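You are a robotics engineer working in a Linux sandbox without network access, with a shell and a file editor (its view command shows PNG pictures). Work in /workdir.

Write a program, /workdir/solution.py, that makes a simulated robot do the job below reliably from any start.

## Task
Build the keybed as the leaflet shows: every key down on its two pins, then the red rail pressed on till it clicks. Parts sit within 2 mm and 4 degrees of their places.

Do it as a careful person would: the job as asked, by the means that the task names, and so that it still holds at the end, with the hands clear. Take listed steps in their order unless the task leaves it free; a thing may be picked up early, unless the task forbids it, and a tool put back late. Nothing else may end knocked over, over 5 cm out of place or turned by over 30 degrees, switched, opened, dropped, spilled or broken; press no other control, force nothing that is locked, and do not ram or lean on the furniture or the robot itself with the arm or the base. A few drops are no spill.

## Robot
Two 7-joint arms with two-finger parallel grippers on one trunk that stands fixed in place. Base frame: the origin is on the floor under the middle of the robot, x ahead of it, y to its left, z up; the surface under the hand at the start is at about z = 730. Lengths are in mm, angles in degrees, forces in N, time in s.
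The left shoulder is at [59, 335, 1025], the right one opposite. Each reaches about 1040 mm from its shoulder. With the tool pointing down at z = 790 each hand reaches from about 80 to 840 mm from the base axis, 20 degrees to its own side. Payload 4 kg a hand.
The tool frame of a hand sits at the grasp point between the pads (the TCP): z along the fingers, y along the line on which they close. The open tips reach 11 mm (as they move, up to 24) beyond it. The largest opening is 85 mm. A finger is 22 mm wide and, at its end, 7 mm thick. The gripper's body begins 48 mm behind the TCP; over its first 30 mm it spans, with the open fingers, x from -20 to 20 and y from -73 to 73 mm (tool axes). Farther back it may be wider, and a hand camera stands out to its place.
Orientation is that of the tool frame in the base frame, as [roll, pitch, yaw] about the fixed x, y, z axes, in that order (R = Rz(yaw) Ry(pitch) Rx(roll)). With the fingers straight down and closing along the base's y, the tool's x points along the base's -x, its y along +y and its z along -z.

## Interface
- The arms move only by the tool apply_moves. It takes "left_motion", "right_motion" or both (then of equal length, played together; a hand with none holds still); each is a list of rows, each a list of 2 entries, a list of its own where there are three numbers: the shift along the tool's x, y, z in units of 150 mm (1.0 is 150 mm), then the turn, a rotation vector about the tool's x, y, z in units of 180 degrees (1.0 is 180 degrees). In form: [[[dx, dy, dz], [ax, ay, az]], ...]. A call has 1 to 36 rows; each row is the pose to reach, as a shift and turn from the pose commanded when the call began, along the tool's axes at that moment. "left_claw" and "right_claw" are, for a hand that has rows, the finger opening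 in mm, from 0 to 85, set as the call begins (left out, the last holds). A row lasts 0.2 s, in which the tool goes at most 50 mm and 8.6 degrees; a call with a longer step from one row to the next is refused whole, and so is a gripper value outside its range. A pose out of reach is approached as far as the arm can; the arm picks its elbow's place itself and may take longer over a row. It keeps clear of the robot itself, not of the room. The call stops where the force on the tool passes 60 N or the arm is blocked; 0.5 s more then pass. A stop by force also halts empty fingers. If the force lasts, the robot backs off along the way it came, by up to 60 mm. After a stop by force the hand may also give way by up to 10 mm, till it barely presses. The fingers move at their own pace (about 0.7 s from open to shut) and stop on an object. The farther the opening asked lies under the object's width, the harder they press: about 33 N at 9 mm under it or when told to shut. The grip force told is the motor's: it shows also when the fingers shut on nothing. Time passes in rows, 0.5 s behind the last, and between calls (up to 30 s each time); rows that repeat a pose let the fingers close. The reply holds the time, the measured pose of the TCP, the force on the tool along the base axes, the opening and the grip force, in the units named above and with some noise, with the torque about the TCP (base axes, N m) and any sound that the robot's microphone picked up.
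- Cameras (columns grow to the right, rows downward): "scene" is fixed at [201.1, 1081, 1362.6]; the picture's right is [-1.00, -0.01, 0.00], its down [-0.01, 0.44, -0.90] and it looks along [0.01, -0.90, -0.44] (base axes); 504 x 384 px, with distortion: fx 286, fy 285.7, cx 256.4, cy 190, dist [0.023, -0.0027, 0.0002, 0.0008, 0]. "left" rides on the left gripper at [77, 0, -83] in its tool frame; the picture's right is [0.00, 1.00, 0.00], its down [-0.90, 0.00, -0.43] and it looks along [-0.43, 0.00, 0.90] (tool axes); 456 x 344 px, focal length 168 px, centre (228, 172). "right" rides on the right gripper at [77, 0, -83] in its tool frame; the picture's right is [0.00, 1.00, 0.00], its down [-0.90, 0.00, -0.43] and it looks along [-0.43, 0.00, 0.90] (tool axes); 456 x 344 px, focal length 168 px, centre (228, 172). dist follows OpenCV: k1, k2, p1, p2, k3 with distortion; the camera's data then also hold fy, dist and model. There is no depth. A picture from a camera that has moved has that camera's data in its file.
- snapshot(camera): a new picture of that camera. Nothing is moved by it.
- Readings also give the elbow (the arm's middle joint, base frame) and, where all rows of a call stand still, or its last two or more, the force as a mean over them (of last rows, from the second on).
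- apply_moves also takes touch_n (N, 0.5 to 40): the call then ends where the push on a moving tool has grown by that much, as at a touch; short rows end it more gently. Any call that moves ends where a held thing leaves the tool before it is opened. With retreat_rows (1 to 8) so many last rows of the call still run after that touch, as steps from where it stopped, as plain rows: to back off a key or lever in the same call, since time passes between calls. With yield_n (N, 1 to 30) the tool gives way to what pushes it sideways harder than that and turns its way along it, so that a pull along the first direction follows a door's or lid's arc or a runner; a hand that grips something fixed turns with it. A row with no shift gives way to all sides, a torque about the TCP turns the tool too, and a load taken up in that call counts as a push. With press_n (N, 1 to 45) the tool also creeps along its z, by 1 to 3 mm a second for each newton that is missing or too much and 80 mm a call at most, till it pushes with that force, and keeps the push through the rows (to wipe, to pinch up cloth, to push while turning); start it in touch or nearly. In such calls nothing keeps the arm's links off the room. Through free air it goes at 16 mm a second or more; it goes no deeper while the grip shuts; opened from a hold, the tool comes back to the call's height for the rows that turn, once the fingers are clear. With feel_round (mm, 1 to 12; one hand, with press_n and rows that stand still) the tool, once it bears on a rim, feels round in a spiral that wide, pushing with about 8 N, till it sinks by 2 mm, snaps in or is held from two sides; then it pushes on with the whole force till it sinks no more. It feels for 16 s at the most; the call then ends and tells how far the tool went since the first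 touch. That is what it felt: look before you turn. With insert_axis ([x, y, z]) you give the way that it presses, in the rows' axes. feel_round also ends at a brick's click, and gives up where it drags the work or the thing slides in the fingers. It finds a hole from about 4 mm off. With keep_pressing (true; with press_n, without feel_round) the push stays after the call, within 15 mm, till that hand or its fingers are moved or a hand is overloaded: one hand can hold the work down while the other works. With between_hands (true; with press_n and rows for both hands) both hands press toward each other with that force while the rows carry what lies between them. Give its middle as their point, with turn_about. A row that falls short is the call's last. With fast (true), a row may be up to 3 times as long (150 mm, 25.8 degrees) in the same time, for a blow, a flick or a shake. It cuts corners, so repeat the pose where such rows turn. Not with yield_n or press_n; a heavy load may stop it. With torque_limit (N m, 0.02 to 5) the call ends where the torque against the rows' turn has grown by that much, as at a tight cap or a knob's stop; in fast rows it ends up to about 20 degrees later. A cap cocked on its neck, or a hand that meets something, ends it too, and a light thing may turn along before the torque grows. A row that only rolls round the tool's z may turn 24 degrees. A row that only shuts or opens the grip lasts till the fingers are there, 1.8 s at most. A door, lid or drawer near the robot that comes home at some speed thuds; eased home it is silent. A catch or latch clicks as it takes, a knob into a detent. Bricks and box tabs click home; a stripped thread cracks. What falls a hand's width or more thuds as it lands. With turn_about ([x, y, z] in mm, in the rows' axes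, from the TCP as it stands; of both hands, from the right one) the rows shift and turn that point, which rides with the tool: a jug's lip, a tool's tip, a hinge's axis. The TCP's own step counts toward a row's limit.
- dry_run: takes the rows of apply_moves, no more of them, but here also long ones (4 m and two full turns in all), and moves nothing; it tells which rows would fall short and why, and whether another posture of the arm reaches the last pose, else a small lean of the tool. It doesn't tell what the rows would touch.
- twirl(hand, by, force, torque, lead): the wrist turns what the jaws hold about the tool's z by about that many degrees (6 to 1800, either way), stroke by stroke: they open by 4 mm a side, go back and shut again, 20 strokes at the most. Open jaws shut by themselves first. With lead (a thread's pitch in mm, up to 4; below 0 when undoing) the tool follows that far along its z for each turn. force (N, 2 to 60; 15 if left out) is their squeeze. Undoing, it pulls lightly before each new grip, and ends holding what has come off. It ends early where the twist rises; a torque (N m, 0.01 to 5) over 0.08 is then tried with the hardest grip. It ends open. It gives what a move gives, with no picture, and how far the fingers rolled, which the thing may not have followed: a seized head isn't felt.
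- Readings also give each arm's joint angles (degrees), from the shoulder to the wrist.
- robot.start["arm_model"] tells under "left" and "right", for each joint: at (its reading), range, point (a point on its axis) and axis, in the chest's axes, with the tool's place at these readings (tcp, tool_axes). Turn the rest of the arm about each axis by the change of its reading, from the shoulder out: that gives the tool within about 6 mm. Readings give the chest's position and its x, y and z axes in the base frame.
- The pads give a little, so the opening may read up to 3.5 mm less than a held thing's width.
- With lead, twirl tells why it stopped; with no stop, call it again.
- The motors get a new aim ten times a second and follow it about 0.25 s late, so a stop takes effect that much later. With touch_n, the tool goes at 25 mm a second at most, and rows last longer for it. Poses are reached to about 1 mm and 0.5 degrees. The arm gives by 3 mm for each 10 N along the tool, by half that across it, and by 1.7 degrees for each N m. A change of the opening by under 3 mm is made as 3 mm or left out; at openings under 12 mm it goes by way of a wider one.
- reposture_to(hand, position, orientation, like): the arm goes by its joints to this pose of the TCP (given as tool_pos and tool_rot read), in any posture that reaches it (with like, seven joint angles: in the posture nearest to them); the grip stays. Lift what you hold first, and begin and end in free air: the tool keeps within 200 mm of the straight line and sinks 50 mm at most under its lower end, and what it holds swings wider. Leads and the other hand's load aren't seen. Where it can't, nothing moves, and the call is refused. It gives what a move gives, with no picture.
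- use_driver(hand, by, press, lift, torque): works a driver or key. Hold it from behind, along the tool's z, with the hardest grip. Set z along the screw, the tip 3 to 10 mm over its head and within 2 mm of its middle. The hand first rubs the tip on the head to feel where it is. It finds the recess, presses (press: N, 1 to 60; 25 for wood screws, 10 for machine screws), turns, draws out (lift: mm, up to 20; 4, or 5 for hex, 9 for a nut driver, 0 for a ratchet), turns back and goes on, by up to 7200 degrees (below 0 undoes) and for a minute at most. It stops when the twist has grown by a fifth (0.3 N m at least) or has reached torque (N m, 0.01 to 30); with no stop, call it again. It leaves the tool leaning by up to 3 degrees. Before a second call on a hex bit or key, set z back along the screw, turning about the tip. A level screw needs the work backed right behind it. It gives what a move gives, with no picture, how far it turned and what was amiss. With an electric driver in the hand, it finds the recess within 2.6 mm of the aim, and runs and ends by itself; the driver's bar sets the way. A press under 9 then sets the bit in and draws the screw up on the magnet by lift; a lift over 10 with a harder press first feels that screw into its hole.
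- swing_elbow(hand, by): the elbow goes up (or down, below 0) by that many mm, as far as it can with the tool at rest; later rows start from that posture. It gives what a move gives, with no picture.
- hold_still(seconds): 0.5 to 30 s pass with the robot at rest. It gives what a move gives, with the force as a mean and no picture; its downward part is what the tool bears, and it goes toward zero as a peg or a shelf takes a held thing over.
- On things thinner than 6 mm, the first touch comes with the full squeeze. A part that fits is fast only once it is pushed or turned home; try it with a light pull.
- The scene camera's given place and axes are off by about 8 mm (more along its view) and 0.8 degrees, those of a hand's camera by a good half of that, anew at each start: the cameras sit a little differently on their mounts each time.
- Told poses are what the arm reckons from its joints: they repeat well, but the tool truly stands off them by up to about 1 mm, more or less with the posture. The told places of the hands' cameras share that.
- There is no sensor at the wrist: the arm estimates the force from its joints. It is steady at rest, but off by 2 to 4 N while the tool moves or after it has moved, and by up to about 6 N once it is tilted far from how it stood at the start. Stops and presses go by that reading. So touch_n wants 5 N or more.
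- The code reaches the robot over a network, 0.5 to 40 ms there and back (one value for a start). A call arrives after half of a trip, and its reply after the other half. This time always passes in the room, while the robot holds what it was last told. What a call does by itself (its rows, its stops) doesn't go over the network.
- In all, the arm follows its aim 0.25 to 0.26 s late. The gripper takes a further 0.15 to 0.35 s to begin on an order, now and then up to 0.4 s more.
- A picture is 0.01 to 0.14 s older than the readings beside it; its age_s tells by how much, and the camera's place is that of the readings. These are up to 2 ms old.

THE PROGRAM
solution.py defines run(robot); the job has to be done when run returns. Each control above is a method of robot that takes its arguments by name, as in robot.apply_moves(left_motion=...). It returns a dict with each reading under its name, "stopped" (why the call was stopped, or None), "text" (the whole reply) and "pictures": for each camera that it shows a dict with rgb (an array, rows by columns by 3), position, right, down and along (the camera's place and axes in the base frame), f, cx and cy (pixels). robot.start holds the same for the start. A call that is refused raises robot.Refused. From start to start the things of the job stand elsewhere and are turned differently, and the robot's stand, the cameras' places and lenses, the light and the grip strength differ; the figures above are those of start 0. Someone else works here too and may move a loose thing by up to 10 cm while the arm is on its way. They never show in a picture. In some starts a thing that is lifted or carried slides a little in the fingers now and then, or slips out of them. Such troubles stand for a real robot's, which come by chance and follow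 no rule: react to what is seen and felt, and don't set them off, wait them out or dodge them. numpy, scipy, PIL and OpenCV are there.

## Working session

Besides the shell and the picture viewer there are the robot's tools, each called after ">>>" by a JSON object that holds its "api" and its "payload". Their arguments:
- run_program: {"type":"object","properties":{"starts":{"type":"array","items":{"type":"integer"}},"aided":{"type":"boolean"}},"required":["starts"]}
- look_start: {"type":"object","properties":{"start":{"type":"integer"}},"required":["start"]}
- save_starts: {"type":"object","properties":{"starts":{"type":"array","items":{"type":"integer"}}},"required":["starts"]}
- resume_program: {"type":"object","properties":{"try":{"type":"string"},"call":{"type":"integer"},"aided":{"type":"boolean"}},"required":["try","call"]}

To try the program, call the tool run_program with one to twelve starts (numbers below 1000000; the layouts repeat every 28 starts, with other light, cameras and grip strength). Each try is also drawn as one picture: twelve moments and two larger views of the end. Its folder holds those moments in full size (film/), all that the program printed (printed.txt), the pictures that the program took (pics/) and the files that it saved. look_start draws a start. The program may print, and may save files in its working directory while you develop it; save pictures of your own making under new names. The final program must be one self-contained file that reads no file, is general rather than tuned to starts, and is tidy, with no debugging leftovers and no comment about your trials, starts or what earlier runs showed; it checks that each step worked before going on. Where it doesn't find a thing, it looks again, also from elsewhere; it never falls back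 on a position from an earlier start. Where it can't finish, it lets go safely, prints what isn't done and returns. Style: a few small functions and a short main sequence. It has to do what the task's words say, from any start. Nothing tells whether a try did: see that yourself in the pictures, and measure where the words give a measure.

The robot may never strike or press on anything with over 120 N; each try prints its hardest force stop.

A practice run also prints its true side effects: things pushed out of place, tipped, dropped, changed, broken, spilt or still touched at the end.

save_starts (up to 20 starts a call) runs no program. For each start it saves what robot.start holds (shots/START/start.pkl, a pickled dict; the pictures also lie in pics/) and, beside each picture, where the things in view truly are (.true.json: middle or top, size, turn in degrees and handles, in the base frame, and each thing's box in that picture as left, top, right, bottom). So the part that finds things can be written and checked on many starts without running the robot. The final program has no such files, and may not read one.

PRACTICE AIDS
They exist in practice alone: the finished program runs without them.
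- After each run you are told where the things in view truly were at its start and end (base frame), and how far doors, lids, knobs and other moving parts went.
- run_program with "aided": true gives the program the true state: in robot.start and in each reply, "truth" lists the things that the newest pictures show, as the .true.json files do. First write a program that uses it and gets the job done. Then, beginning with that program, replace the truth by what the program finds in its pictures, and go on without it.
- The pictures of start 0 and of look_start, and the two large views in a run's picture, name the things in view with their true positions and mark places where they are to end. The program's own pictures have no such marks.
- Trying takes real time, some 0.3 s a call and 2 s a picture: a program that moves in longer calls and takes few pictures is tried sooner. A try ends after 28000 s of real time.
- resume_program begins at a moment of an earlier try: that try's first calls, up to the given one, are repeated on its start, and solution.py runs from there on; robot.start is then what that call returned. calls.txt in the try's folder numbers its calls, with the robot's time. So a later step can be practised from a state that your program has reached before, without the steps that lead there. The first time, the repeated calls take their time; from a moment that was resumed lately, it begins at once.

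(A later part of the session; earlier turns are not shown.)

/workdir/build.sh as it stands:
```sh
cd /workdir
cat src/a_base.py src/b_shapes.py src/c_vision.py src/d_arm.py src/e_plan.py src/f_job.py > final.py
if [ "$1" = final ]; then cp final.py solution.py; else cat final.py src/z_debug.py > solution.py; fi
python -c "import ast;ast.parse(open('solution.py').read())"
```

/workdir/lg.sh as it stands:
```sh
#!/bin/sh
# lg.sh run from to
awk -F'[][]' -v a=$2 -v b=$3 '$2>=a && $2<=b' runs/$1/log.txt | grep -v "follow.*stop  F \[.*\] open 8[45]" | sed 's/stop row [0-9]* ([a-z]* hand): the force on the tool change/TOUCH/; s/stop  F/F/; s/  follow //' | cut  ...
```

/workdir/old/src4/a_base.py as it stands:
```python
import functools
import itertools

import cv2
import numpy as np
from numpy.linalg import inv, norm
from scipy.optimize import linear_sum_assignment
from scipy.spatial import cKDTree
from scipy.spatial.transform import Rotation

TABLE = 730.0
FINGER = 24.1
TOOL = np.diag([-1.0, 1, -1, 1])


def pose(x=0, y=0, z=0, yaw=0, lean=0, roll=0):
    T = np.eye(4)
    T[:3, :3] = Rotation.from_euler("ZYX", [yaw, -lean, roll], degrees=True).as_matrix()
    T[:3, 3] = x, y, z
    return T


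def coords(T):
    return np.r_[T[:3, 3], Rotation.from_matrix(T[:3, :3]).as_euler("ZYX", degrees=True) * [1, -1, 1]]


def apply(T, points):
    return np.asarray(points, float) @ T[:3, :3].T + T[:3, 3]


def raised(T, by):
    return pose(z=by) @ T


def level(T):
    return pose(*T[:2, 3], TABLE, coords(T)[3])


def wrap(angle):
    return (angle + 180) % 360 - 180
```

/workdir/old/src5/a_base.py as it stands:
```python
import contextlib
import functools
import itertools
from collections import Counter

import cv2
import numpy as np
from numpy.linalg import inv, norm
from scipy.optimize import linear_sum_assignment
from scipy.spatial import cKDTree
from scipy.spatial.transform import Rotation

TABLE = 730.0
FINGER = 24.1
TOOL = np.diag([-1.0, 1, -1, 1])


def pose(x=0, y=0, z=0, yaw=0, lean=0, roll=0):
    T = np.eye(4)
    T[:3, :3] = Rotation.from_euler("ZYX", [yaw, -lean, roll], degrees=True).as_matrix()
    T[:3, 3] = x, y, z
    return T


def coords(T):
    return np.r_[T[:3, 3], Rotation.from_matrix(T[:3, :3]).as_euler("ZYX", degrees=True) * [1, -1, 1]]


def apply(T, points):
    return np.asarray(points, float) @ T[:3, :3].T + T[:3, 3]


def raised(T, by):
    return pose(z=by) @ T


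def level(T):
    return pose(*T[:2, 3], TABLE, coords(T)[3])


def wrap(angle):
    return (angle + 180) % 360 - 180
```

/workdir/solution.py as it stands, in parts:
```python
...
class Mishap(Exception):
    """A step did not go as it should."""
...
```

View /workdir/v/a.png

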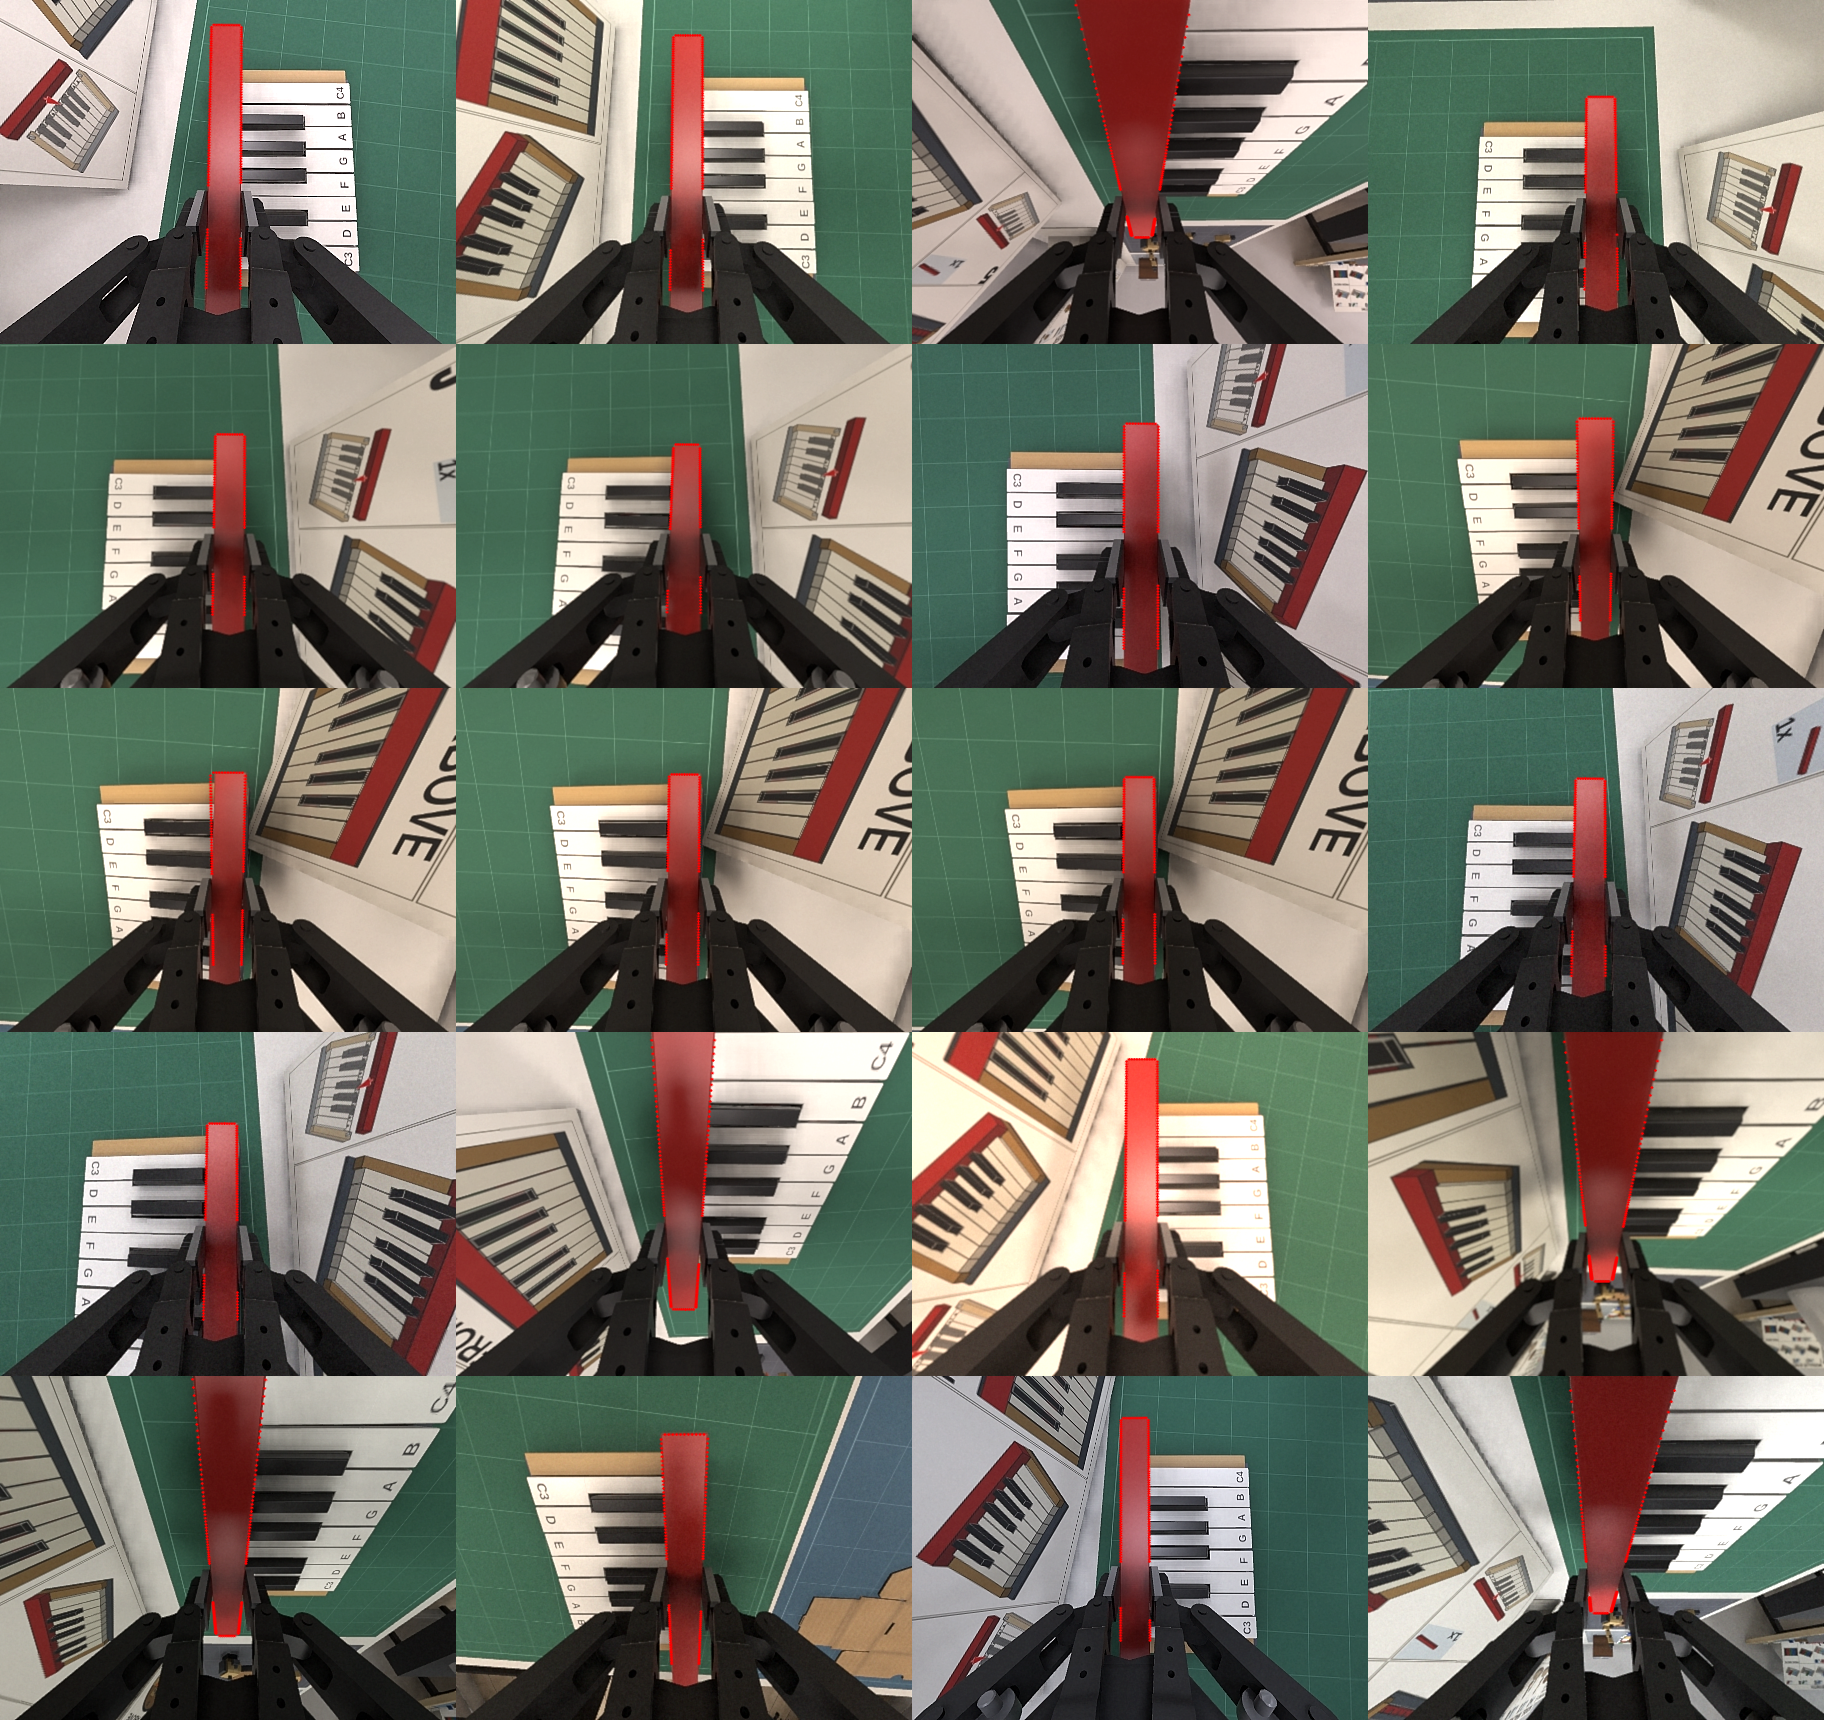

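```bash
cd /workdir && sh lg.sh 024_start76 450 480 230; sh lg.sh 024_start90 340 385 230
```

```text
[450] right [724.1, -257.2, 792.4, -220.0, -30.0, 0.0] {} err [-0.4, -0.1, 0.2, -0.1, -0.0, 0.2] F [0.6, 0.5, 1.7] open 34.3 
[451] right [724.1, -257.2, 764.4, -220.0, -30.0, 0.0] {'touch_n': 8} err [0.4, 0.4, -0.3, -0.1, -0.0, 0.2] F [1.1, 1.3, 2.8] open 34.3 
[452] right [724.1, -257.2, 764.4, -220.0, -30.0, 0.0] {'right_claw': 0.0} err [0.4, 0.5, -0.2, 0.3, -0.0, -0.1] F [0.4, 0.9, 2.8] open 24.2 
[454] right [743.4, -25.6, 822.6, -91.2, -30.0, -0.0] {} err [0.6, -0.7, 0.6, 0.1, -0.1, 0.3] F [-0.3, -1.4, -0.8] open 24.2 
[455]   refine view 90 frame moved [-0.4, 0.1, 0.0, -0.3, -0.0, 0.0] at [678.8, -35.8, 730.0, -1.5, -0.0, 0.0] support 0.61
[455]   refine view 90 frame moved [-0.4, 0.1, 0.0, -0.3, -0.0, 0.0] at [678.8, -35.8, 730.0, -1.5, -0.0, 0.0] support 0.61
[456] right [743.1, -25.8, 813.5, -91.5, -30.0, -0.0] {'touch_n': 8} err [0.6, -0.5, -0.0, 0.1, 0.2, -0.1] F [-0.4, -0.4, 1.4] open 24.2 
[457] right [743.1, -25.8, 808.5, -91.5, -30.0, -0.0] {'touch_n': 8} err [-0.4, -0.1, -0.5, 0.1, 0.2, -0.0] F [-0.3, -0.9, 1.2] open 24.2 
[458] right [743.1, -25.8, 789.5, -91.5, -30.0, -0.0] {'touch_n': 6} err [-2.7, 0.5, 4.0, 0.1, -0.1, -0.3] F [-0.8, -0.3, 6.2] open 24.2 [1.5, 77.5, -47.8, 35.3, 18.6, 66.0, 70.4]
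[458] set_on [0.4, -0.4, 6.8, 0.2, 0.1, 0.3] False
[459] right [743.1, -25.8, 789.5, -91.5, -30.0, -0.0] {'press_n': 8, 'insert_axis': [-0.5000465955284439, 5.082424892083326e-06, 0.8659985001572355], 'feel_round': 3} err [0.3, 0.1, 0.3, 1.1, -1.4, 0.5] F [0.6, -0.1, 8.1] open 24.
[459] felt [0.5, -0.8, 1.8, 0.7, 1.4, -0.9] 
[460] right [743.1, -25.8, 819.5, -91.5, -30.0, -0.0] {} err [6.0, -3.3, -11.3, 0.6, -0.8, 0.3] F [1.0, 3.5, -10.0] open 24.2 [0.4, 75.2, -46.9, 39.0, 16.9, 63.9, 70.6]
[461] right [743.1, -25.8, 822.5, -91.5, -30.0, -0.0] {} err [5.2, -2.4, -7.4, -0.5, -0.1, -0.6] F [-1.0, 2.5, -11.9] open 24.2 [1.4, 75.4, -46.5, 36.0, 16.7, 67.1, 69.7]
[462]   refine view 91 frame moved [-2.9, -1.2, 0.0, -0.7, 0.0, 0.0] at [675.9, -37.0, 730.0, -2.2, 0.0, 0.0] support 0.67
[462]   refine view 91 frame moved [-2.9, -1.2, 0.0, -0.7, 0.0, 0.0] at [675.9, -37.0, 730.0, -2.2, 0.0, 0.0] support 0.67
[463] right [740.3, -27.8, 813.5, -92.2, -30.0, 0.0] {'touch_n': 8} err [-1.3, 0.9, 2.9, -0.2, 0.0, -0.0] F [-1.7, 4.4, -11.3] open 24.2 [0.9, 74.4, -46.2, 38.1, 16.7, 65.3, 68.8]
[464] right [740.3, -27.8, 808.5, -92.2, -30.0, 0.0] {'touch_n': 8} err [-0.1, 2.1, 1.5, 0.0, -0.1, 0.3] F [3.1, 3.9, -7.3] open 24.2 [0.6, 74.8, -46.1, 38.7, 16.8, 64.2, 69.2]
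[465] right [740.3, -27.8, 789.5, -92.2, -30.0, 0.0] {'touch_n': 6} err [-0.2, 2.1, 6.5, -0.2, -0.4, 0.7] F [2.3, -1.6, 2.1] open 24.6 [-0.1, 75.6, -46.0, 40.3, 16.8, 61.9, 69.7]
[465] set_on [-2.8, -2.3, 7.6, -0.5, 0.4, -0.5] False
[466] right [740.3, -27.8, 789.5, -92.2, -30.0, 0.0] {'press_n': 8, 'insert_axis': [-0.5000061738044659, -1.1287507513196848e-05, 0.8660218392338678], 'feel_round': 3} err [2.6, 2.7, 2.6, 0.8, -0.0, 0.6] stop row 3 (right hand): i
[466] felt [-3.5, -3.3, 3.0, 0.4, 0.0, -1.0] ): it sank and bears again, or is held fro
[467] right [742.8, -31.4, 790.5, -91.3, -30.0, 1.1] {'right_claw': 29.6} err [-0.1, -0.0, 0.0, 0.1, -0.0, -0.0] F [-0.9, 0.3, -1.4] open 29.6 
[468] right [742.8, -31.4, 818.5, -91.3, -30.0, 1.1] {} err [-0.3, -0.1, -0.1, -0.0, -0.0, 0.0] F [-0.7, -1.3, -3.8] open 29.6 
[469] right [742.7, -31.1, 818.5, -91.3, -30.0, 1.1] {'right_claw': 0.0} err [-0.1, 0.0, 0.1, -0.0, -0.0, 0.0] F [-0.6, -1.3, -3.8] open 0.0 
[470] right [734.3, -42.3, 817.6, -152.2, -15.0, 0.0] {} err [0.2, 0.4, 0.4, -0.1, 0.0, -0.1] F [1.2, 1.5, -1.1] open 0.0 
[471] right [734.3, -42.3, 790.6, -152.2, -15.0, 0.0] {'touch_n': 6} err [-2.2, 0.1, 10.0, -0.2, 0.1, -0.0] TOUCH F [0.8, 1.7, -0.2] open 0.0 
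[472] SOUND ['heard: snap'] snap
[472] right [734.3, -42.4, 800.9, -152.2, -15.0, -0.0] {'press_n': 33, 'insert_axis': [-0.25882737217995466, 0.00031481893888002377, 0.9659235437131939], 'yield_n': 5} err [0.2, 0.0, -2.9, 0.1, -0.7, 0.4] F [-2.3, -0.4, 31.6] open
[473] right [734.3, -42.4, 865.5, -152.2, -15.0, -0.0] {} err [15.5, 0.2, -30.9, 0.1, 1.0, 0.1] F [0.0, 0.7, -1.0] open 0.0 [17.0, 59.4, -14.4, 52.4, 13.7, 55.5, -1.5]
[473] press 33 N height 0.3 0s
[474] right [330.0, -480.0, 980.0, -90.0, -0.0, 0.0] {} err [0.2, -0.2, -1.9, 0.2, -0.0, 0.1] F [-0.5, 1.4, -0.2] open 0.0 
[476] right [655.9, -37.0, 870.0, 0.0, 10.0, 0.0] {} err [0.1, 0.1, -0.5, -0.2, -0.1, 0.1] F [-0.3, 0.2, 2.7] open 0.0 
[478] right [330.0, -480.0, 980.0, -90.0, -0.0, 0.0] {} err [-0.2, 0.6, 0.2, 0.1, -0.0, -0.1] F [1.7, 1.0, 0.5] open 0.0 
[340] right [715.8, -337.0, 792.1, -184.0, -15.0, -0.0] {} err [-0.5, 0.5, 0.8, 0.1, -0.0, -0.0] F [0.0, -2.8, 0.0] open 34.4 
[341] right [715.8, -337.0, 764.1, -184.0, -15.0, -0.0] {'touch_n': 8} err [0.1, 0.0, -0.3, 0.1, 0.1, -0.0] F [0.2, -0.6, 0.6] open 34.4 
[342] right [715.8, -337.0, 764.1, -184.0, -15.0, -0.0] {'right_claw': 0.0} err [-0.1, 0.0, -0.1, 0.1, 0.1, -0.0] F [1.1, -0.7, 0.5] open 24.1 
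[343] right [725.1, -139.2, 822.4, -85.2, -14.9, -0.0] {} err [0.2, -0.2, -1.0, -0.1, -0.2, 0.1] F [0.9, -1.7, 1.3] open 24.1 
[344]   refine view 49 frame moved [0.6, 0.0, 0.0, 0.1, -0.0, 0.0] at [663.4, -162.3, 730.0, 4.9, -0.0, 0.0] support 0.7
[344]   refine view 49 frame moved [0.6, 0.0, 0.0, 0.1, -0.0, 0.0] at [663.4, -162.3, 730.0, 4.9, -0.0, 0.0] support 0.7
[345] right [725.6, -139.1, 813.5, -85.1, -14.9, -0.0] {'touch_n': 8} err [-0.0, 0.1, -0.2, -0.2, 0.3, 0.3] F [0.9, -1.3, 1.8] open 24.1 
[346] right [725.6, -139.1, 808.5, -85.1, -14.9, -0.0] {'touch_n': 8} err [0.5, 0.2, -0.5, 0.3, -0.2, 0.0] F [1.4, -1.6, 1.8] open 24.1 
[347] right [725.6, -139.1, 789.5, -85.1, -14.9, -0.0] {'touch_n': 6} err [-1.0, -0.0, 4.1, 0.2, 0.0, -0.4] F [-0.7, -2.9, 6.7] open 24.1 [-0.5, 70.5, -35.1, 41.0, 19.0, 71.8, 77.0]
[347] set_on [-0.0, 0.1, 6.2, 0.3, -0.0, 0.4] False
[348] right [725.6, -139.1, 789.5, -85.1, -14.9, -0.0] {'press_n': 8, 'insert_axis': [-0.2572062537851345, 1.0813178495161502e-05, 0.9663565299085487], 'feel_round': 3} err [0.9, -2.4, -0.4, -1.2, 0.0, 0.8] F [-2.2, -8.0, 8.5] ope
[348] felt [-0.7, 2.5, 1.4, -1.3, -0.0, -0.5] 
[349] right [725.6, -139.1, 819.5, -85.1, -14.9, -0.0] {} err [1.8, -4.0, -12.3, -1.4, 0.6, 0.8] F [-0.1, -3.9, -10.0] open 24.4 [-0.6, 67.6, -33.8, 44.8, 18.1, 69.6, 74.5]
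[350] right [725.6, -139.1, 822.5, -85.1, -14.9, -0.0] {} err [-1.7, 0.4, 0.2, -1.0, -0.3, 0.3] F [-2.0, -3.4, -10.5] open 24.9 
[351]   refine view 50 frame moved [3.5, 2.9, -0.0, 0.1, 0.0, -0.0] at [666.6, -159.2, 730.0, 5.0, 0.0, -0.0] support 0.38
[351]   refine view 50 frame moved [3.8, 3.9, -0.0, -2.1, 0.0, -0.0] at [666.9, -158.2, 730.0, 2.8, 0.0, -0.0] support 0.51
[352] right [729.9, -137.2, 813.5, -87.2, -14.9, 0.0] {'touch_n': 8} err [-1.8, 1.4, 3.5, -0.2, -0.4, 0.0] F [0.0, -4.0, -5.3] open 24.1 [0.0, 68.8, -34.1, 39.8, 17.2, 73.0, 74.9]
[353] right [729.9, -137.2, 808.5, -87.2, -14.9, 0.0] {'touch_n': 8} err [-1.7, 2.2, 2.8, -0.2, -0.7, 0.4] F [3.5, -1.6, -4.1] open 24.1 [-0.3, 68.8, -34.1, 41.0, 17.2, 71.4, 74.9]
[354] right [729.9, -137.2, 789.5, -87.2, -14.9, 0.0] {'touch_n': 6} err [-2.8, 1.9, 10.7, -0.5, 0.1, 0.4] TOUCH F [1.0, -3.5, 1.6] open 24.1 
[354] set_on [-0.1, -1.8, 13.0, -0.6, -0.1, -0.3] True
[355] right [730.7, -136.9, 800.5, -87.3, -15.2, 0.1] {'press_n': 8, 'insert_axis': [-0.2614358906773625, -0.0024640540368569275, 0.9652176974669693], 'feel_round': 3} err [4.1, 3.8, -7.8, 0.4, -1.2, -1.0] stop row 3 (right hand):
[355] felt [-0.7, -4.4, 4.1, 0.5, 1.5, 0.7] ): it sank and bears again, or is held fro
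[356] right [734.6, -138.6, 792.0, -86.9, -16.4, -0.7] {'press_n': 8, 'insert_axis': [-0.28234145684287637, 0.011719939628220072, 0.9592423806124044], 'feel_round': 3} err [1.3, -1.1, -1.9, -0.1, 0.7, 2.3] F [5.7, 5.0, 9.6] open 2
[356] felt [-1.9, -4.3, 2.1, -0.2, 0.8, -1.5] 
[357] right [734.6, -138.6, 822.0, -86.9, -16.4, -0.7] {} err [8.9, -6.0, -13.3, -1.0, 1.0, 1.5] F [0.7, 0.4, -6.4] open 24.1 [-1.1, 67.9, -32.8, 43.7, 16.1, 69.4, 75.1]
[358] right [729.9, -137.2, 822.5, -87.2, -14.9, 0.0] {} err [2.2, -1.3, 0.5, -0.1, 0.1, 0.1] F [-1.4, -3.7, -9.4] open 24.4 [0.1, 67.6, -32.6, 40.8, 16.1, 72.8, 75.2]
[359]   refine view 51 frame moved [1.6, -2.0, -0.0, -0.6, -0.0, -0.0] at [668.6, -160.1, 730.0, 2.1, -0.0, -0.0] support 0.51
[359]   refine view 51 frame moved [1.7, -4.1, 0.0, -0.5, 0.0, -0.0] at [668.7, -162.2, 730.0, 2.3, 0.0, -0.0] support 0.5
[360] right [731.7, -135.9, 813.5, -87.9, -14.9, -0.0] {'touch_n': 8} err [2.5, 1.0, 2.9, 0.4, -0.2, -0.0] F [3.4, -4.6, -5.1] open 24.1 [0.3, 68.6, -32.6, 39.8, 16.0, 72.8, 75.5]
[361] right [731.7, -135.9, 808.5, -87.9, -14.9, -0.0] {'touch_n': 8} err [1.2, 1.4, 2.0, 0.2, -0.0, 0.3] F [4.8, -5.2, -4.5] open 24.1 
[362] right [731.7, -135.9, 789.5, -87.9, -14.9, -0.0] {'touch_n': 6} err [-1.9, 1.9, 15.8, 0.3, -0.0, 0.6] TOUCH F [2.6, -3.5, -0.5] open 24.1 
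[362] set_on [-2.2, -2.4, 17.8, 0.2, 0.0, -0.7] True
[363] right [732.5, -136.8, 805.5, -87.7, -14.9, 0.2] {'press_n': 8, 'insert_axis': [-0.25713269706170866, -0.003745432368439272, 0.9663688466823342], 'feel_round': 3} err [11.5, 0.5, -13.5, -1.9, -1.3, 2.4] F [1.7, -1.7, 8.9] ope
[363] felt [-7.9, -1.8, 1.6, -2.4, 1.3, -2.0] 
[364] right [732.5, -136.8, 835.5, -87.7, -14.9, 0.2] {} err [15.1, -3.1, -23.0, -2.9, -0.8, 1.9] F [0.8, -1.3, -7.8] open 24.1 [-1.6, 66.3, -31.4, 46.7, 14.7, 66.3, 72.7]
[365] right [731.7, -135.9, 822.5, -87.9, -14.9, -0.0] {} err [1.7, 0.1, -0.8, -0.6, 0.2, 0.1] F [-1.2, -3.4, -8.1] open 24.4 
[366]   refine view 52 frame moved [3.2, -1.5, -0.0, 0.8, 0.0, -0.0] at [671.9, -161.4, 730.0, 2.9, 0.0, -0.0] support 0.39
[366]   refine view 52 frame moved [2.7, -1.5, -0.0, -0.4, 0.0, -0.0] at [671.4, -161.5, 730.0, 1.7, 0.0, -0.0] support 0.48
[367] right [734.9, -145.7, 813.5, -88.3, -14.9, 0.0] {'touch_n': 8} err [-3.1, 1.3, 1.3, -0.6, -0.4, 0.3] F [1.7, 3.0, -4.5] open 24.4 [0.1, 68.6, -31.4, 39.6, 14.7, 72.4, 75.1]
[368] right [734.9, -145.7, 808.5, -88.3, -14.9, 0.0] {'touch_n': 8} err [-0.2, 1.2, 1.4, -0.5, -0.3, 0.4] F [2.9, 2.0, -4.2] open 24.4 
[369] right [734.9, -145.7, 789.5, -88.3, -14.9, 0.0] {'touch_n': 6} err [1.4, 3.3, 7.3, 0.1, -0.3, 0.5] F [3.9, -0.8, 4.9] open 24.4 [-0.4, 69.9, -31.2, 40.4, 15.0, 70.4, 76.3]
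[369] set_on [-3.0, -3.5, 8.6, -0.1, 0.3, -0.5] False
[370] right [734.9, -145.7, 789.5, -88.3, -14.9, 0.0] {'press_n': 8, 'insert_axis': [-0.25711221921280775, -3.360796958312706e-06, 0.9663815533836366], 'feel_round': 3} err [3.1, 2.7, 2.6, -0.6, -0.1, 0.6] stop row 3 (right hand):
[370] felt [-3.6, -2.7, 3.7, -0.7, 0.1, -0.4] ): it sank and bears again, or is held fro
[371] right [737.7, -149.3, 791.2, -88.9, -15.0, 0.4] {'right_claw': 29.4} err [-0.0, 0.0, 0.1, -0.0, 0.0, 0.0] F [0.6, -1.8, 2.1] open 29.7 
[372] right [737.7, -149.3, 819.2, -88.9, -15.0, 0.4] {} err [-0.3, -0.4, 0.3, -0.0, 0.0, 0.1] F [0.3, -0.5, 1.5] open 29.7 
[373] right [737.3, -149.1, 819.6, -88.9, -15.0, 0.5] {'right_claw': 0.0} err [0.1, 0.1, 0.0, -0.0, -0.0, 0.0] F [0.4, -0.6, 1.4] open 0.0 
[374] right [732.5, -162.6, 817.1, -133.3, -10.0, 0.0] {} err [0.4, 0.3, -0.6, 0.2, -0.0, -0.0] F [1.0, -2.2, -0.3] open 0.0 
[375] right [732.5, -162.6, 790.1, -133.3, -10.0, 0.0] {'touch_n': 6} err [-2.0, 0.0, 9.4, -0.2, 0.1, -0.1] TOUCH F [1.7, -1.5, 1.7] open 0.0 
[376] SOUND ['heard: snap'] snap
[376] right [732.5, -162.7, 799.7, -133.2, -10.0, 0.0] {'press_n': 33, 'insert_axis': [-0.1736364048346885, -1.5855954032056863e-05, 0.9848098286799705], 'yield_n': 5} err [0.2, -0.1, -3.1, -0.3, -0.0, 0.7] F [-1.6, -2.1, 32.5] op
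[377] right [732.5, -162.7, 864.3, -133.2, -10.0, 0.0] {} err [9.8, -2.8, -29.8, -0.4, 1.0, -0.0] F [0.8, -0.5, 1.2] open 0.0 [5.2, 58.7, -16.6, 53.2, 10.3, 62.0, 29.0]
[377] press 33 N height -0.5 0s
[378] right [330.0, -480.0, 980.0, -90.0, -0.0, 0.0] {} err [-1.2, 0.6, 1.6, -0.1, -0.0, -0.1] F [1.0, -1.7, 0.1] open 0.0 
[380] right [651.4, -161.5, 870.0, -0.0, 10.0, 0.0] {} err [-0.3, 0.9, 0.8, 0.2, 0.1, -0.2] F [0.6, -3.5, 0.4] open 0.0 
[382] right [330.0, -480.0, 980.0, -90.0, -0.0, 0.0] {} err [-0.4, -0.3, -1.3, -0.0, -0.3, 0.2] F [1.2, -1.2, 1.2] open 0.0 
```

```bash
cd /workdir && cp solution.py old/clean_026.py && mkdir -p old/src6 && cp src/*.py old/src6/ && python3 summ.py 025 && sh build.sh && cat >> solution.py <<'E'
_mi0 = Mishap.__init__
def _mi2(self, *a):
    _mi0(self, *a)
    if "rail does not go" in a[0]:
        raise RuntimeError("cut short")
Mishap.__init__ = _mi2
E
```

```text
start101 h -0.3..-0.1 xy sd [0.3 0.2] 268:!black the black key is not in the fingers; 350:miss black 14.4; felt-0.0; felt2.3; 377:snap; P33:0.0
start102 h -0.6..0.0 xy sd [0.4 0.2] 109:!E the E key is not in the fingers; felt3.2; 455:snap; P33:0.1
start107 h -0.9..-0.3 xy sd [0.4 0.3] 168:miss A 9.3; felt3.0; 288:!black the frame is not where it was; 354:miss black 13.2; felt1.8; 371:!black SLIP; felt4.4; felt3.8; 476:snap; P33:-0.4
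start109 h -0.3..-0.1 xy sd [0.3 0.3] 117:!F the F key is not in the fingers; felt1.6?; 391:snap; P33:0.1
start111 h -0.3..0.1 xy sd [0.3 0.4] 337:!black SLIP; 394:HANDOVER; 463:!black SLIP; felt3.7; 584:snap; P33:0.3
start84 h -0.5..0.1 xy sd [0.2 0.3] 196:!C4 the C4 key is not in the fingers; 334:!black SLIP; felt2.5; 455:snap; P33:0.5
start88 h -1.0..-0.2 xy sd [0.3 0.4] 132:!G the G key is not where it was; felt4.5; 378:snap; P33:-0.3
start93 h -0.5..-0.2 xy sd [0.4 0.2] 216:!C4 the C4 key is not in the fingers; felt2.0; 432:snap; P33:-0.1
start94 h -0.7..0.1 xy sd [0.3 0.4] 73:!D the D key is not where it was; 284:!black SLIP; 363:miss black 17.2; felt0.3; felt1.7; 431:snap; P33:0.3
start96 h -0.3..-0.1 xy sd [0.3 0.2] 311:miss black 12.4; felt1.7; felt1.7?; 338:snap; P33:0.1
start98 h -0.6..0.4 xy sd [0.2 0.3] felt3.1; 330:snap; P33:-0.1
start99 h -0.6..0.2 xy sd [0.4 0.3] 355:miss black 14.1; felt0.4; felt1.2?; 382:snap; P33:0.2
```

>>> {"api": "run_program", "payload": {"starts": [283], "aided": false}}

```text
start 283: the program ran to its end; ended at 1009 s after 487 calls; force stops 0; side effects: none; picture: runs/027_start283/film.png
truly, at the start (base frame, mm): keybed frame middle [691.0, -23.0, 747.0], turned -90.0 degrees; low c piano key middle [494.0, -41.0, 738.0], turned -75.0 degrees; black piano key middle [464.0, 199.0, 744.0], turned -99.0 degrees; d piano key middle [482.0, 100.0, 738.0], turned -89.0 degrees; black piano key middle [795.0, -189.0, 744.0], turned -99.0 degrees; e piano key middle [494.0, -202.0, 738.0], turned -90.0 degrees; f piano key middle [513.0, 146.0, 738.0], turned 89.0 degrees; black piano key middle [783.0, 196.0, 744.0], turned -46.0 degrees; g piano key middle [486.0, -328.0, 738.0], turned 151.0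 degrees; black piano key middle [462.0, 283.0, 744.0], turned 48.0 degrees; a piano key middle [585.0, 285.0, 738.0], turned -103.0 degrees; black piano key middle [685.0, 178.0, 744.0], turned -92.0 degrees; b piano key middle [501.0, -141.0, 738.0], turned -95.0 degrees; high c piano key middle [493.0, 45.0, 738.0], turned -92.0 degrees; key rail middle [700.0, -335.0, 739.0], turned 126.0 degrees; claw arm middle [505.0, 401.0, 759.0], turned -75.0 degrees
truly, at the end (base frame, mm): keybed frame middle [709.0, -30.0, 747.0], turned -81.0 degrees; low c piano key middle [700.0, 51.0, 751.0], turned -81.0 degrees; black piano key middle [736.0, -22.0, 757.0], turned -81.0 degrees; d piano key middle [703.0, 29.0, 751.0], turned -81.0 degrees; black piano key middle [740.0, -49.0, 757.0], turned -82.0 degrees; e piano key middle [707.0, 5.0, 751.0], turned -82.0 degrees; f piano key middle [711.0, -18.0, 751.0], turned -82.0 degrees; black piano key middle [744.0, -76.0, 757.0], turned -82.0 degrees; g piano key middle [714.0, -42.0, 751.0], turned -81.0 degrees; black piano key middle [729.0, 18.0, 757.0], turned -82.0 degrees; a piano key middle [717.0, -65.0, 751.0], turned -82.0 degrees; black piano key middle [725.0, 46.0, 757.0], turned -81.0 degrees; b piano key middle [721.0, -88.0, 751.0], turned -81.0 degrees; high c piano key middle [725.0, -111.0, 751.0], turned -81.0 degrees; key rail middle [772.0, -21.0, 763.0], turned 99.0 degrees; brown mailer left front ear middle [475.0, -474.0, 731.0], turned to -0.0 degrees (shut 90.0, open 0.0)
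truly, parts that move: brown mailer left front ear turns from 90 (shut) to 0 (open) degrees: -0 at the start, -0 to -0 on the way, -0 at the end; brown mailer left inner wall turns from 90 (shut) to 0 (open) degrees: -0 at the start, -0 to -0 on the way, -0 at the end; brown mailer left lid wing turns from 90 (shut) to 0 (open) degrees: 0 at the start, 0 to 0 on the way, 0 at the end
Trying again: the frame is not where it was
Trying again: the frame is not where it was
```

```bash
cd /workdir && python3 summ.py 027; n=$(grep -n "install rail" runs/027_start283/log.txt | head -1 | sed 's/.*\[\([0-9]*\)\].*/\1/'); sh lg.sh 027_start283 $n 490 250 | cut -c1-250
```

```text
start283 h -1.2..-0.2 xy sd [0.3 0.3] 53:!None the frame is not where it was; 374:!black the frame is not where it was; felt4.6; 479:snap; P33:-0.5
[445] right [737.7, -78.3, 829.1, -171.5, -15.0, 0.0] {} err [0.0, 0.3, -0.5, -0.3, 0.1, -0.3] F [-0.7, 1.3, -0.2] open 0.0 
[445] press 6 N height -0.2 0s
[445] install rail
[445] lay_aside rail
[445] take right rail at [698.7, -336.3, 729.9, 125.6, 0.0, -0.0] grip [24.0, 0.0, 32.1, 0.0, -0.0, 0.0]
[446] right [737.8, -78.6, 828.6, -171.9, -14.9, -0.4] {'right_claw': 45.0} err [0.2, 0.1, -0.4, 0.0, -0.0, 0.1] F [-0.5, 1.3, -0.2] open 44.8 
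[447] right [684.7, -316.8, 807.0, -234.4, 0.0, -0.0] {} err [-0.2, -0.8, 1.0, 0.2, -0.2, 0.0] F [-0.4, 0.9, 1.0] open 44.8 
[448]   refine view 91 rail moved [0.0, -0.2, 0.0, 0.1, 0.0, 0.0] at [698.9, -336.2, 730.0, 125.7, 0.0, 0.0] support 0.67
[449] right [685.1, -316.7, 807.5, -234.3, -0.1, -0.0] {'right_claw': 34.0} err [-0.4, -0.3, 0.5, 0.1, -0.2, 0.0] F [-0.6, 1.0, 1.0] open 33.6 
[450] right [684.9, -316.7, 790.1, -234.3, 0.0, 0.0] {} err [-0.4, -0.3, 0.6, 0.1, -0.3, -0.1] F [0.9, 0.0, 0.9] open 33.6 
[451] right [684.9, -316.7, 762.1, -234.3, 0.0, 0.0] {'touch_n': 8} err [-0.5, 0.0, -0.4, 0.1, -0.2, -0.0] F [0.5, 0.6, 2.2] open 33.6 
[452] right [684.9, -316.7, 762.1, -234.3, 0.0, 0.0] {'right_claw': 0.0} err [-0.2, -0.1, -0.0, 0.1, -0.0, 0.2] F [-0.5, 0.5, 1.4] open 24.1 
[452] put_down right
[453] right [592.7, -266.9, 792.1, -200.0, -0.0, 0.0] {} err [-0.3, 0.0, 0.3, 0.0, 0.0, -0.0] F [-0.6, 0.2, -0.3] open 24.1 
[454] right [592.7, -266.9, 761.1, -200.0, -0.0, 0.0] {'touch_n': 6} err [-0.3, 0.4, 1.2, 0.0, 0.0, 0.1] F [-1.0, 0.0, 4.2] open 24.1 
[455] right [592.7, -266.9, 761.1, -200.0, -0.0, 0.0] {'right_claw': 34.1} err [-0.4, 0.2, 0.1, 0.0, 0.0, 0.1] F [-1.7, 0.1, 1.5] open 34.4 
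[456] right [592.7, -266.9, 789.1, -200.0, -0.0, 0.0] {} err [-0.6, 0.1, 0.3, 0.0, 0.0, -0.0] F [1.0, 0.5, 0.2] open 34.4 
[456] take left rail at [615.0, -275.0, 730.0, 160.0, -0.0, 0.0] grip [36.0, 0.0, 34.4, 0.0, -30.0, 0.0]
[457] right [330.0, -480.0, 980.0, -90.0, -0.0, 0.0] {} err [-0.5, -0.1, 0.2, -0.0, -0.1, 0.1] F [0.3, 1.7, -0.4] open 34.4 
[459] left [330.2, 479.9, 979.9, 89.9, -0.1, 0.1] {'left_claw': 45.0} err [0.2, 0.0, -0.1, -0.1, 0.0, 0.0] F [-0.7, -0.7, 0.2] open 45.1 
[461] left [581.1, -262.7, 809.4, 160.0, -30.0, 0.0] {} err [0.6, 0.9, 0.4, 0.0, 0.1, 0.0] F [0.0, 0.0, -0.2] open 45.1 
[462]   refine view 92 rail moved [0.3, 0.0, -0.0, 0.0, 0.0, 0.0] at [614.8, -274.9, 730.0, 160.0, 0.0, 0.0] support 0.67
[462]   refine view 92 rail moved [0.3, 0.0, -0.0, 0.0, 0.0, 0.0] at [614.8, -274.9, 730.0, 160.0, 0.0, 0.0] support 0.67
[463] left [580.7, -263.0, 809.4, 160.0, -29.9, 0.0] {'left_claw': 34.0} err [0.4, 0.4, 0.1, 0.0, 0.0, 0.1] F [0.0, 0.0, -0.2] open 34.4 
[464] left [580.9, -262.6, 792.4, 160.0, -30.0, 0.0] {} err [0.4, 0.2, -0.3, -0.0, 0.1, 0.0] F [-0.7, 0.1, 0.6] open 34.4 
[465] left [580.9, -262.6, 764.4, 160.0, -30.0, 0.0] {'touch_n': 8} err [0.0, -0.4, -0.1, -0.0, 0.1, 0.0] F [-0.4, -0.2, 1.3] open 34.4 
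[466] left [580.9, -262.6, 764.4, 160.0, -30.0, 0.0] {'left_claw': 0.0} err [-0.2, -0.3, 0.2, -0.0, 0.1, 0.1] F [-0.5, 0.0, 1.8] open 24.1 
[468] left [767.0, 13.4, 823.1, 98.5, -29.9, 0.0] {} err [0.9, 0.0, 0.4, 0.0, -0.1, -0.0] F [0.3, 0.0, 1.8] open 24.1 
[469]   refine view 93 frame moved [1.0, 1.2, -0.0, -0.1, -0.0, 0.0] at [709.8, -30.3, 730.0, 8.4, -0.0, 0.0] support 0.74
[469]   refine view 93 frame moved [1.0, 1.2, -0.0, -0.1, -0.0, 0.0] at [709.8, -30.3, 730.0, 8.4, -0.0, 0.0] support 0.74
[470] left [767.8, 14.7, 814.1, 98.4, -29.9, 0.0] {'touch_n': 8} err [-0.6, -0.0, 0.2, 0.1, -0.1, -0.0] F [-0.2, 0.6, 1.7] open 24.1 
[471] left [767.8, 14.7, 809.1, 98.4, -29.9, 0.0] {'touch_n': 8} err [-0.2, 0.6, -0.5, -0.0, -0.1, 0.0] F [0.1, 0.5, -0.3] open 24.1 
[472] left [767.8, 14.7, 790.1, 98.4, -29.9, 0.0] {'touch_n': 6} err [-3.4, 0.5, 6.6, -0.0, -0.2, 0.0] TOUCHd F [-0.9, -0.2, 1.4] open 24.1 
[472] set_on [0.2, 0.5, 9.5, -0.0, -0.2, -0.0] True
[473] left [767.7, 14.5, 797.5, 98.4, -29.9, 0.0] {'press_n': 8, 'insert_axis': [-0.4988621116907147, -7.141145439537588e-06, 0.8666813679020018], 'feel_round': 3} err [4.6, 1.4, -3.5, -0.4, -0.8, -1.0] stop row 3 (left hand): it sank and bears again
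[473] felt [1.7, 0.8, 4.6, 0.1, -0.8, -1.1] : it sank and bears again, or is held from
[474] left [766.0, 16.6, 792.2, 97.9, -30.7, -1.3] {'left_claw': 29.1} err [-1.6, 0.2, 0.6, -0.0, -0.0, 0.0] F [0.4, 0.3, -0.6] open 29.7 
[475] left [766.0, 16.6, 820.2, 97.9, -30.7, -1.3] {} err [-1.2, 0.1, 0.5, -0.0, -0.0, 0.0] F [0.4, 0.5, -1.1] open 29.7 
[476] left [766.0, 15.8, 821.2, 97.9, -30.7, -1.3] {'left_claw': 0.0} err [0.1, 0.1, -0.1, -0.0, -0.0, 0.0] F [0.5, 0.5, -1.2] open 0.0 
[477] left [764.9, -14.9, 818.0, 143.4, -25.0, -0.0] {} err [-0.4, 0.2, -0.1, -0.3, -0.1, 0.0] F [-1.2, -0.4, -1.1] open 0.0 
[478] left [764.9, -14.9, 791.0, 143.4, -25.0, -0.0] {'touch_n': 6} err [-4.3, 0.1, 9.5, -0.3, -0.0, 0.0] TOUCHd F [-0.8, 1.1, 0.9] open 0.0 
[479] SOUND ['heard: snap'] snap
[479] left [765.0, -15.0, 801.4, 143.4, -25.0, -0.0] {'press_n': 33, 'insert_axis': [-0.42287986597841676, 0.00034007186589979366, 0.9061856891946606], 'yield_n': 5} err [0.9, 0.4, -3.9, -0.1, -0.2, -1.0] F [-6.0, 2.7, 31.6] open 0.0 [17.2, 64.5, -19
[480] left [765.0, -15.0, 866.0, 143.4, -25.0, -0.0] {} err [19.5, 2.9, -30.4, -0.1, 1.6, -0.7] F [-0.4, 0.7, 0.3] open 0.0 [17.4, 62.2, -19.6, 50.8, 17.7, 46.0, 3.4]
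[480] press 33 N height -0.5 0s
[482] left [330.0, 480.0, 980.0, 90.0, -0.0, 0.0] {} err [-0.1, -0.3, 1.7, 0.3, 0.1, 0.3] F [0.2, -0.7, -0.3] open 0.0 
[484] right [689.8, -30.3, 870.0, 0.0, 10.0, 0.0] {} err [-0.9, -0.2, -0.7, 0.1, -0.2, -0.1] F [-1.2, 1.9, -0.1] open 34.4 
[486] right [330.0, -480.0, 980.0, -90.0, -0.0, 0.0] {} err [0.0, -0.5, -0.6, -0.0, -0.2, -0.0] F [0.6, 1.4, 0.6] open 34.4 
```

```bash
cd /workdir && for r in runs/025_* runs/027_*; do echo $r; awk '/install rail/{p=1} p' $r/log.txt | grep -E "take|set_on|felt|refine view.*frame" | cut -c1-150 | sed 's/at \[.*\] grip/grip/; s/refine view [0-9]* //; s/ at \[.*support//; s/it sank and.*/sank/' | awk '!s[$0]++' | tr '\n' ' '; echo; done
```

```text
runs/025_start101
[357] take right rail grip [21.9, 0.0, 33.0, 0.0, 5.0, 0.0] [367]   frame moved [-0.5, -0.9, 0.0, 0.1, -0.0, 0.0] 0.67 [370] set_on [-0.2, -0.3, 7.6, -0.1, -0.0, -0.0] True [371] felt [-0.9, -0.5, 2.3, -0.3, -0.9, -0.6] ): sank 
runs/025_start102
[418] take right rail grip [24.0, 0.0, 32.1, 0.0, -0.0, 0.0] [431] take left rail grip [36.0, 0.0, 34.4, 0.0, -30.0, 0.0] [445]   frame moved [-0.0, 0.3, -0.0, -0.1, -0.0, 0.0] 0.73 [448] set_on [0.3, 0.3, 8.7, 0.2, -0.0, 0.3] True [449] felt [0.5, 0.5, 3.2, -0.2, -0.2, -0.3] : sank 
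runs/025_start107
[454] take right rail grip [13.8, 0.0, 34.5, 0.0, 25.0, 0.0] [465]   frame moved [0.0, 0.3, 0.0, -0.1, 0.0, 0.0] 0.57 [468] set_on [-1.0, 0.3, 7.8, -0.1, -0.2, -0.1] True [469] felt [-0.5, 0.1, 4.4, -0.5, 0.7, -1.3] ): sank [470] felt [-0.7, 0.5, 3.8, -0.8, 1.1, -2.8] ): sank 
runs/025_start109
[367] take right rail grip [17.8, 0.0, 34.1, 0.0, 15.0, 0.0] [381]   frame moved [-0.5, 0.1, -0.0, 0.4, 0.0, -0.0] 0.65 [384] set_on [0.9, -0.3, 6.2, 0.1, -0.1, -0.3] True [385] felt [-1.0, -0.1, 1.6, -1.7, -1.6, -0.1]  
runs/025_start111
[565] take right rail grip [21.9, 0.0, 33.0, 180.0, -5.0, 0.0] [574]   frame moved [0.1, -0.4, -0.0, 0.1, 0.0, -0.0] 0.62 [577] set_on [-0.2, -0.5, 9.8, 0.3, -0.3, 0.3] True [578] felt [-1.7, -0.2, 3.7, -0.1, -1.2, 0.8] ): sank 
runs/025_start84
[434] take left rail grip [36.0, 0.0, 34.4, 0.0, -30.0, 0.0] [445]   frame moved [-0.1, -0.4, -0.0, -0.1, -0.0, 0.0] 0.75 [448] set_on [-0.3, 0.2, 7.4, -0.1, -0.1, -0.0] True [449] felt [-0.2, 0.3, 2.5, -0.7, -0.3, 0.1] : sank 
runs/025_start88
[354] take right rail grip [12.0, 0.0, 34.4, 0.0, 30.0, 0.0] [367]   frame moved [0.6, -0.2, -0.0, -0.3, -0.0, -0.0] 0.52 [370] set_on [0.1, 1.0, 6.7, 0.1, 0.0, 0.1] True [371] felt [0.2, 0.7, 4.5, 0.2, -0.3, -1.1] ): sank 
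runs/025_start93
[412] take right rail grip [13.8, 0.0, 34.5, 180.0, -25.0, 0.0] [422]   frame moved [-0.3, -1.1, 0.0, -0.1, -0.0, 0.0] 0.62 [425] set_on [1.0, -0.1, 6.4, -0.1, -0.1, -0.0] False [426] felt [0.9, -0.7, 2.0, 1.4, 0.5, 0.4] ): sank 
runs/025_start94
[409] take right rail grip [24.0, 0.0, 32.1, 0.0, -0.0, 0.0] [421]   frame moved [0.1, -1.3, -0.0, 0.3, -0.0, 0.0] 0.46 [424] set_on [0.1, 0.2, 6.8, -0.1, -0.2, -0.0] True [425] felt [0.6, -0.2, 1.7, -0.9, 0.5, 2.1] ): sank 
runs/025_start96
[318] take right rail grip [17.8, 0.0, 34.1, 180.0, -15.0, 0.0] [328]   frame moved [0.3, 0.1, -0.0, -0.0, 0.0, 0.0] 0.74 [331] set_on [0.3, 0.2, 6.7, 0.2, -0.2, -0.1] True [332] felt [1.6, 0.1, 1.7, -0.7, 0.1, -0.8]  
runs/025_start98
[308] take right rail grip [26.1, 0.0, 33.0, 0.0, -5.0, 0.0] [320]   frame moved [1.3, 2.0, 0.0, 0.1, -0.0, -0.0] 0.58 [323] set_on [-0.1, -0.3, 8.7, 0.1, -0.1, -0.1] True [324] felt [0.4, -0.3, 3.1, 0.1, -1.2, -0.8] ): sank 
runs/025_start99
[362] take right rail grip [24.0, 0.0, 32.1, 0.0, -0.0, 0.0] [372]   frame moved [0.1, 0.1, 0.0, -0.1, 0.0, -0.0] 0.68 [375] set_on [-0.6, -0.1, 6.6, 0.2, -0.1, -0.1] True [376] felt [-0.0, -1.3, 1.2, -0.7, -0.1, -0.1]  
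runs/027_start283
[445] take right rail grip [24.0, 0.0, 32.1, 0.0, -0.0, 0.0] [456] take left rail grip [36.0, 0.0, 34.4, 0.0, -30.0, 0.0] [469]   frame moved [1.0, 1.2, -0.0, -0.1, -0.0, 0.0] 0.74 [472] set_on [0.2, 0.5, 9.5, -0.0, -0.2, -0.0] True [473] felt [1.7, 0.8, 4.6, 0.1, -0.8, -1.1] : sank 
```

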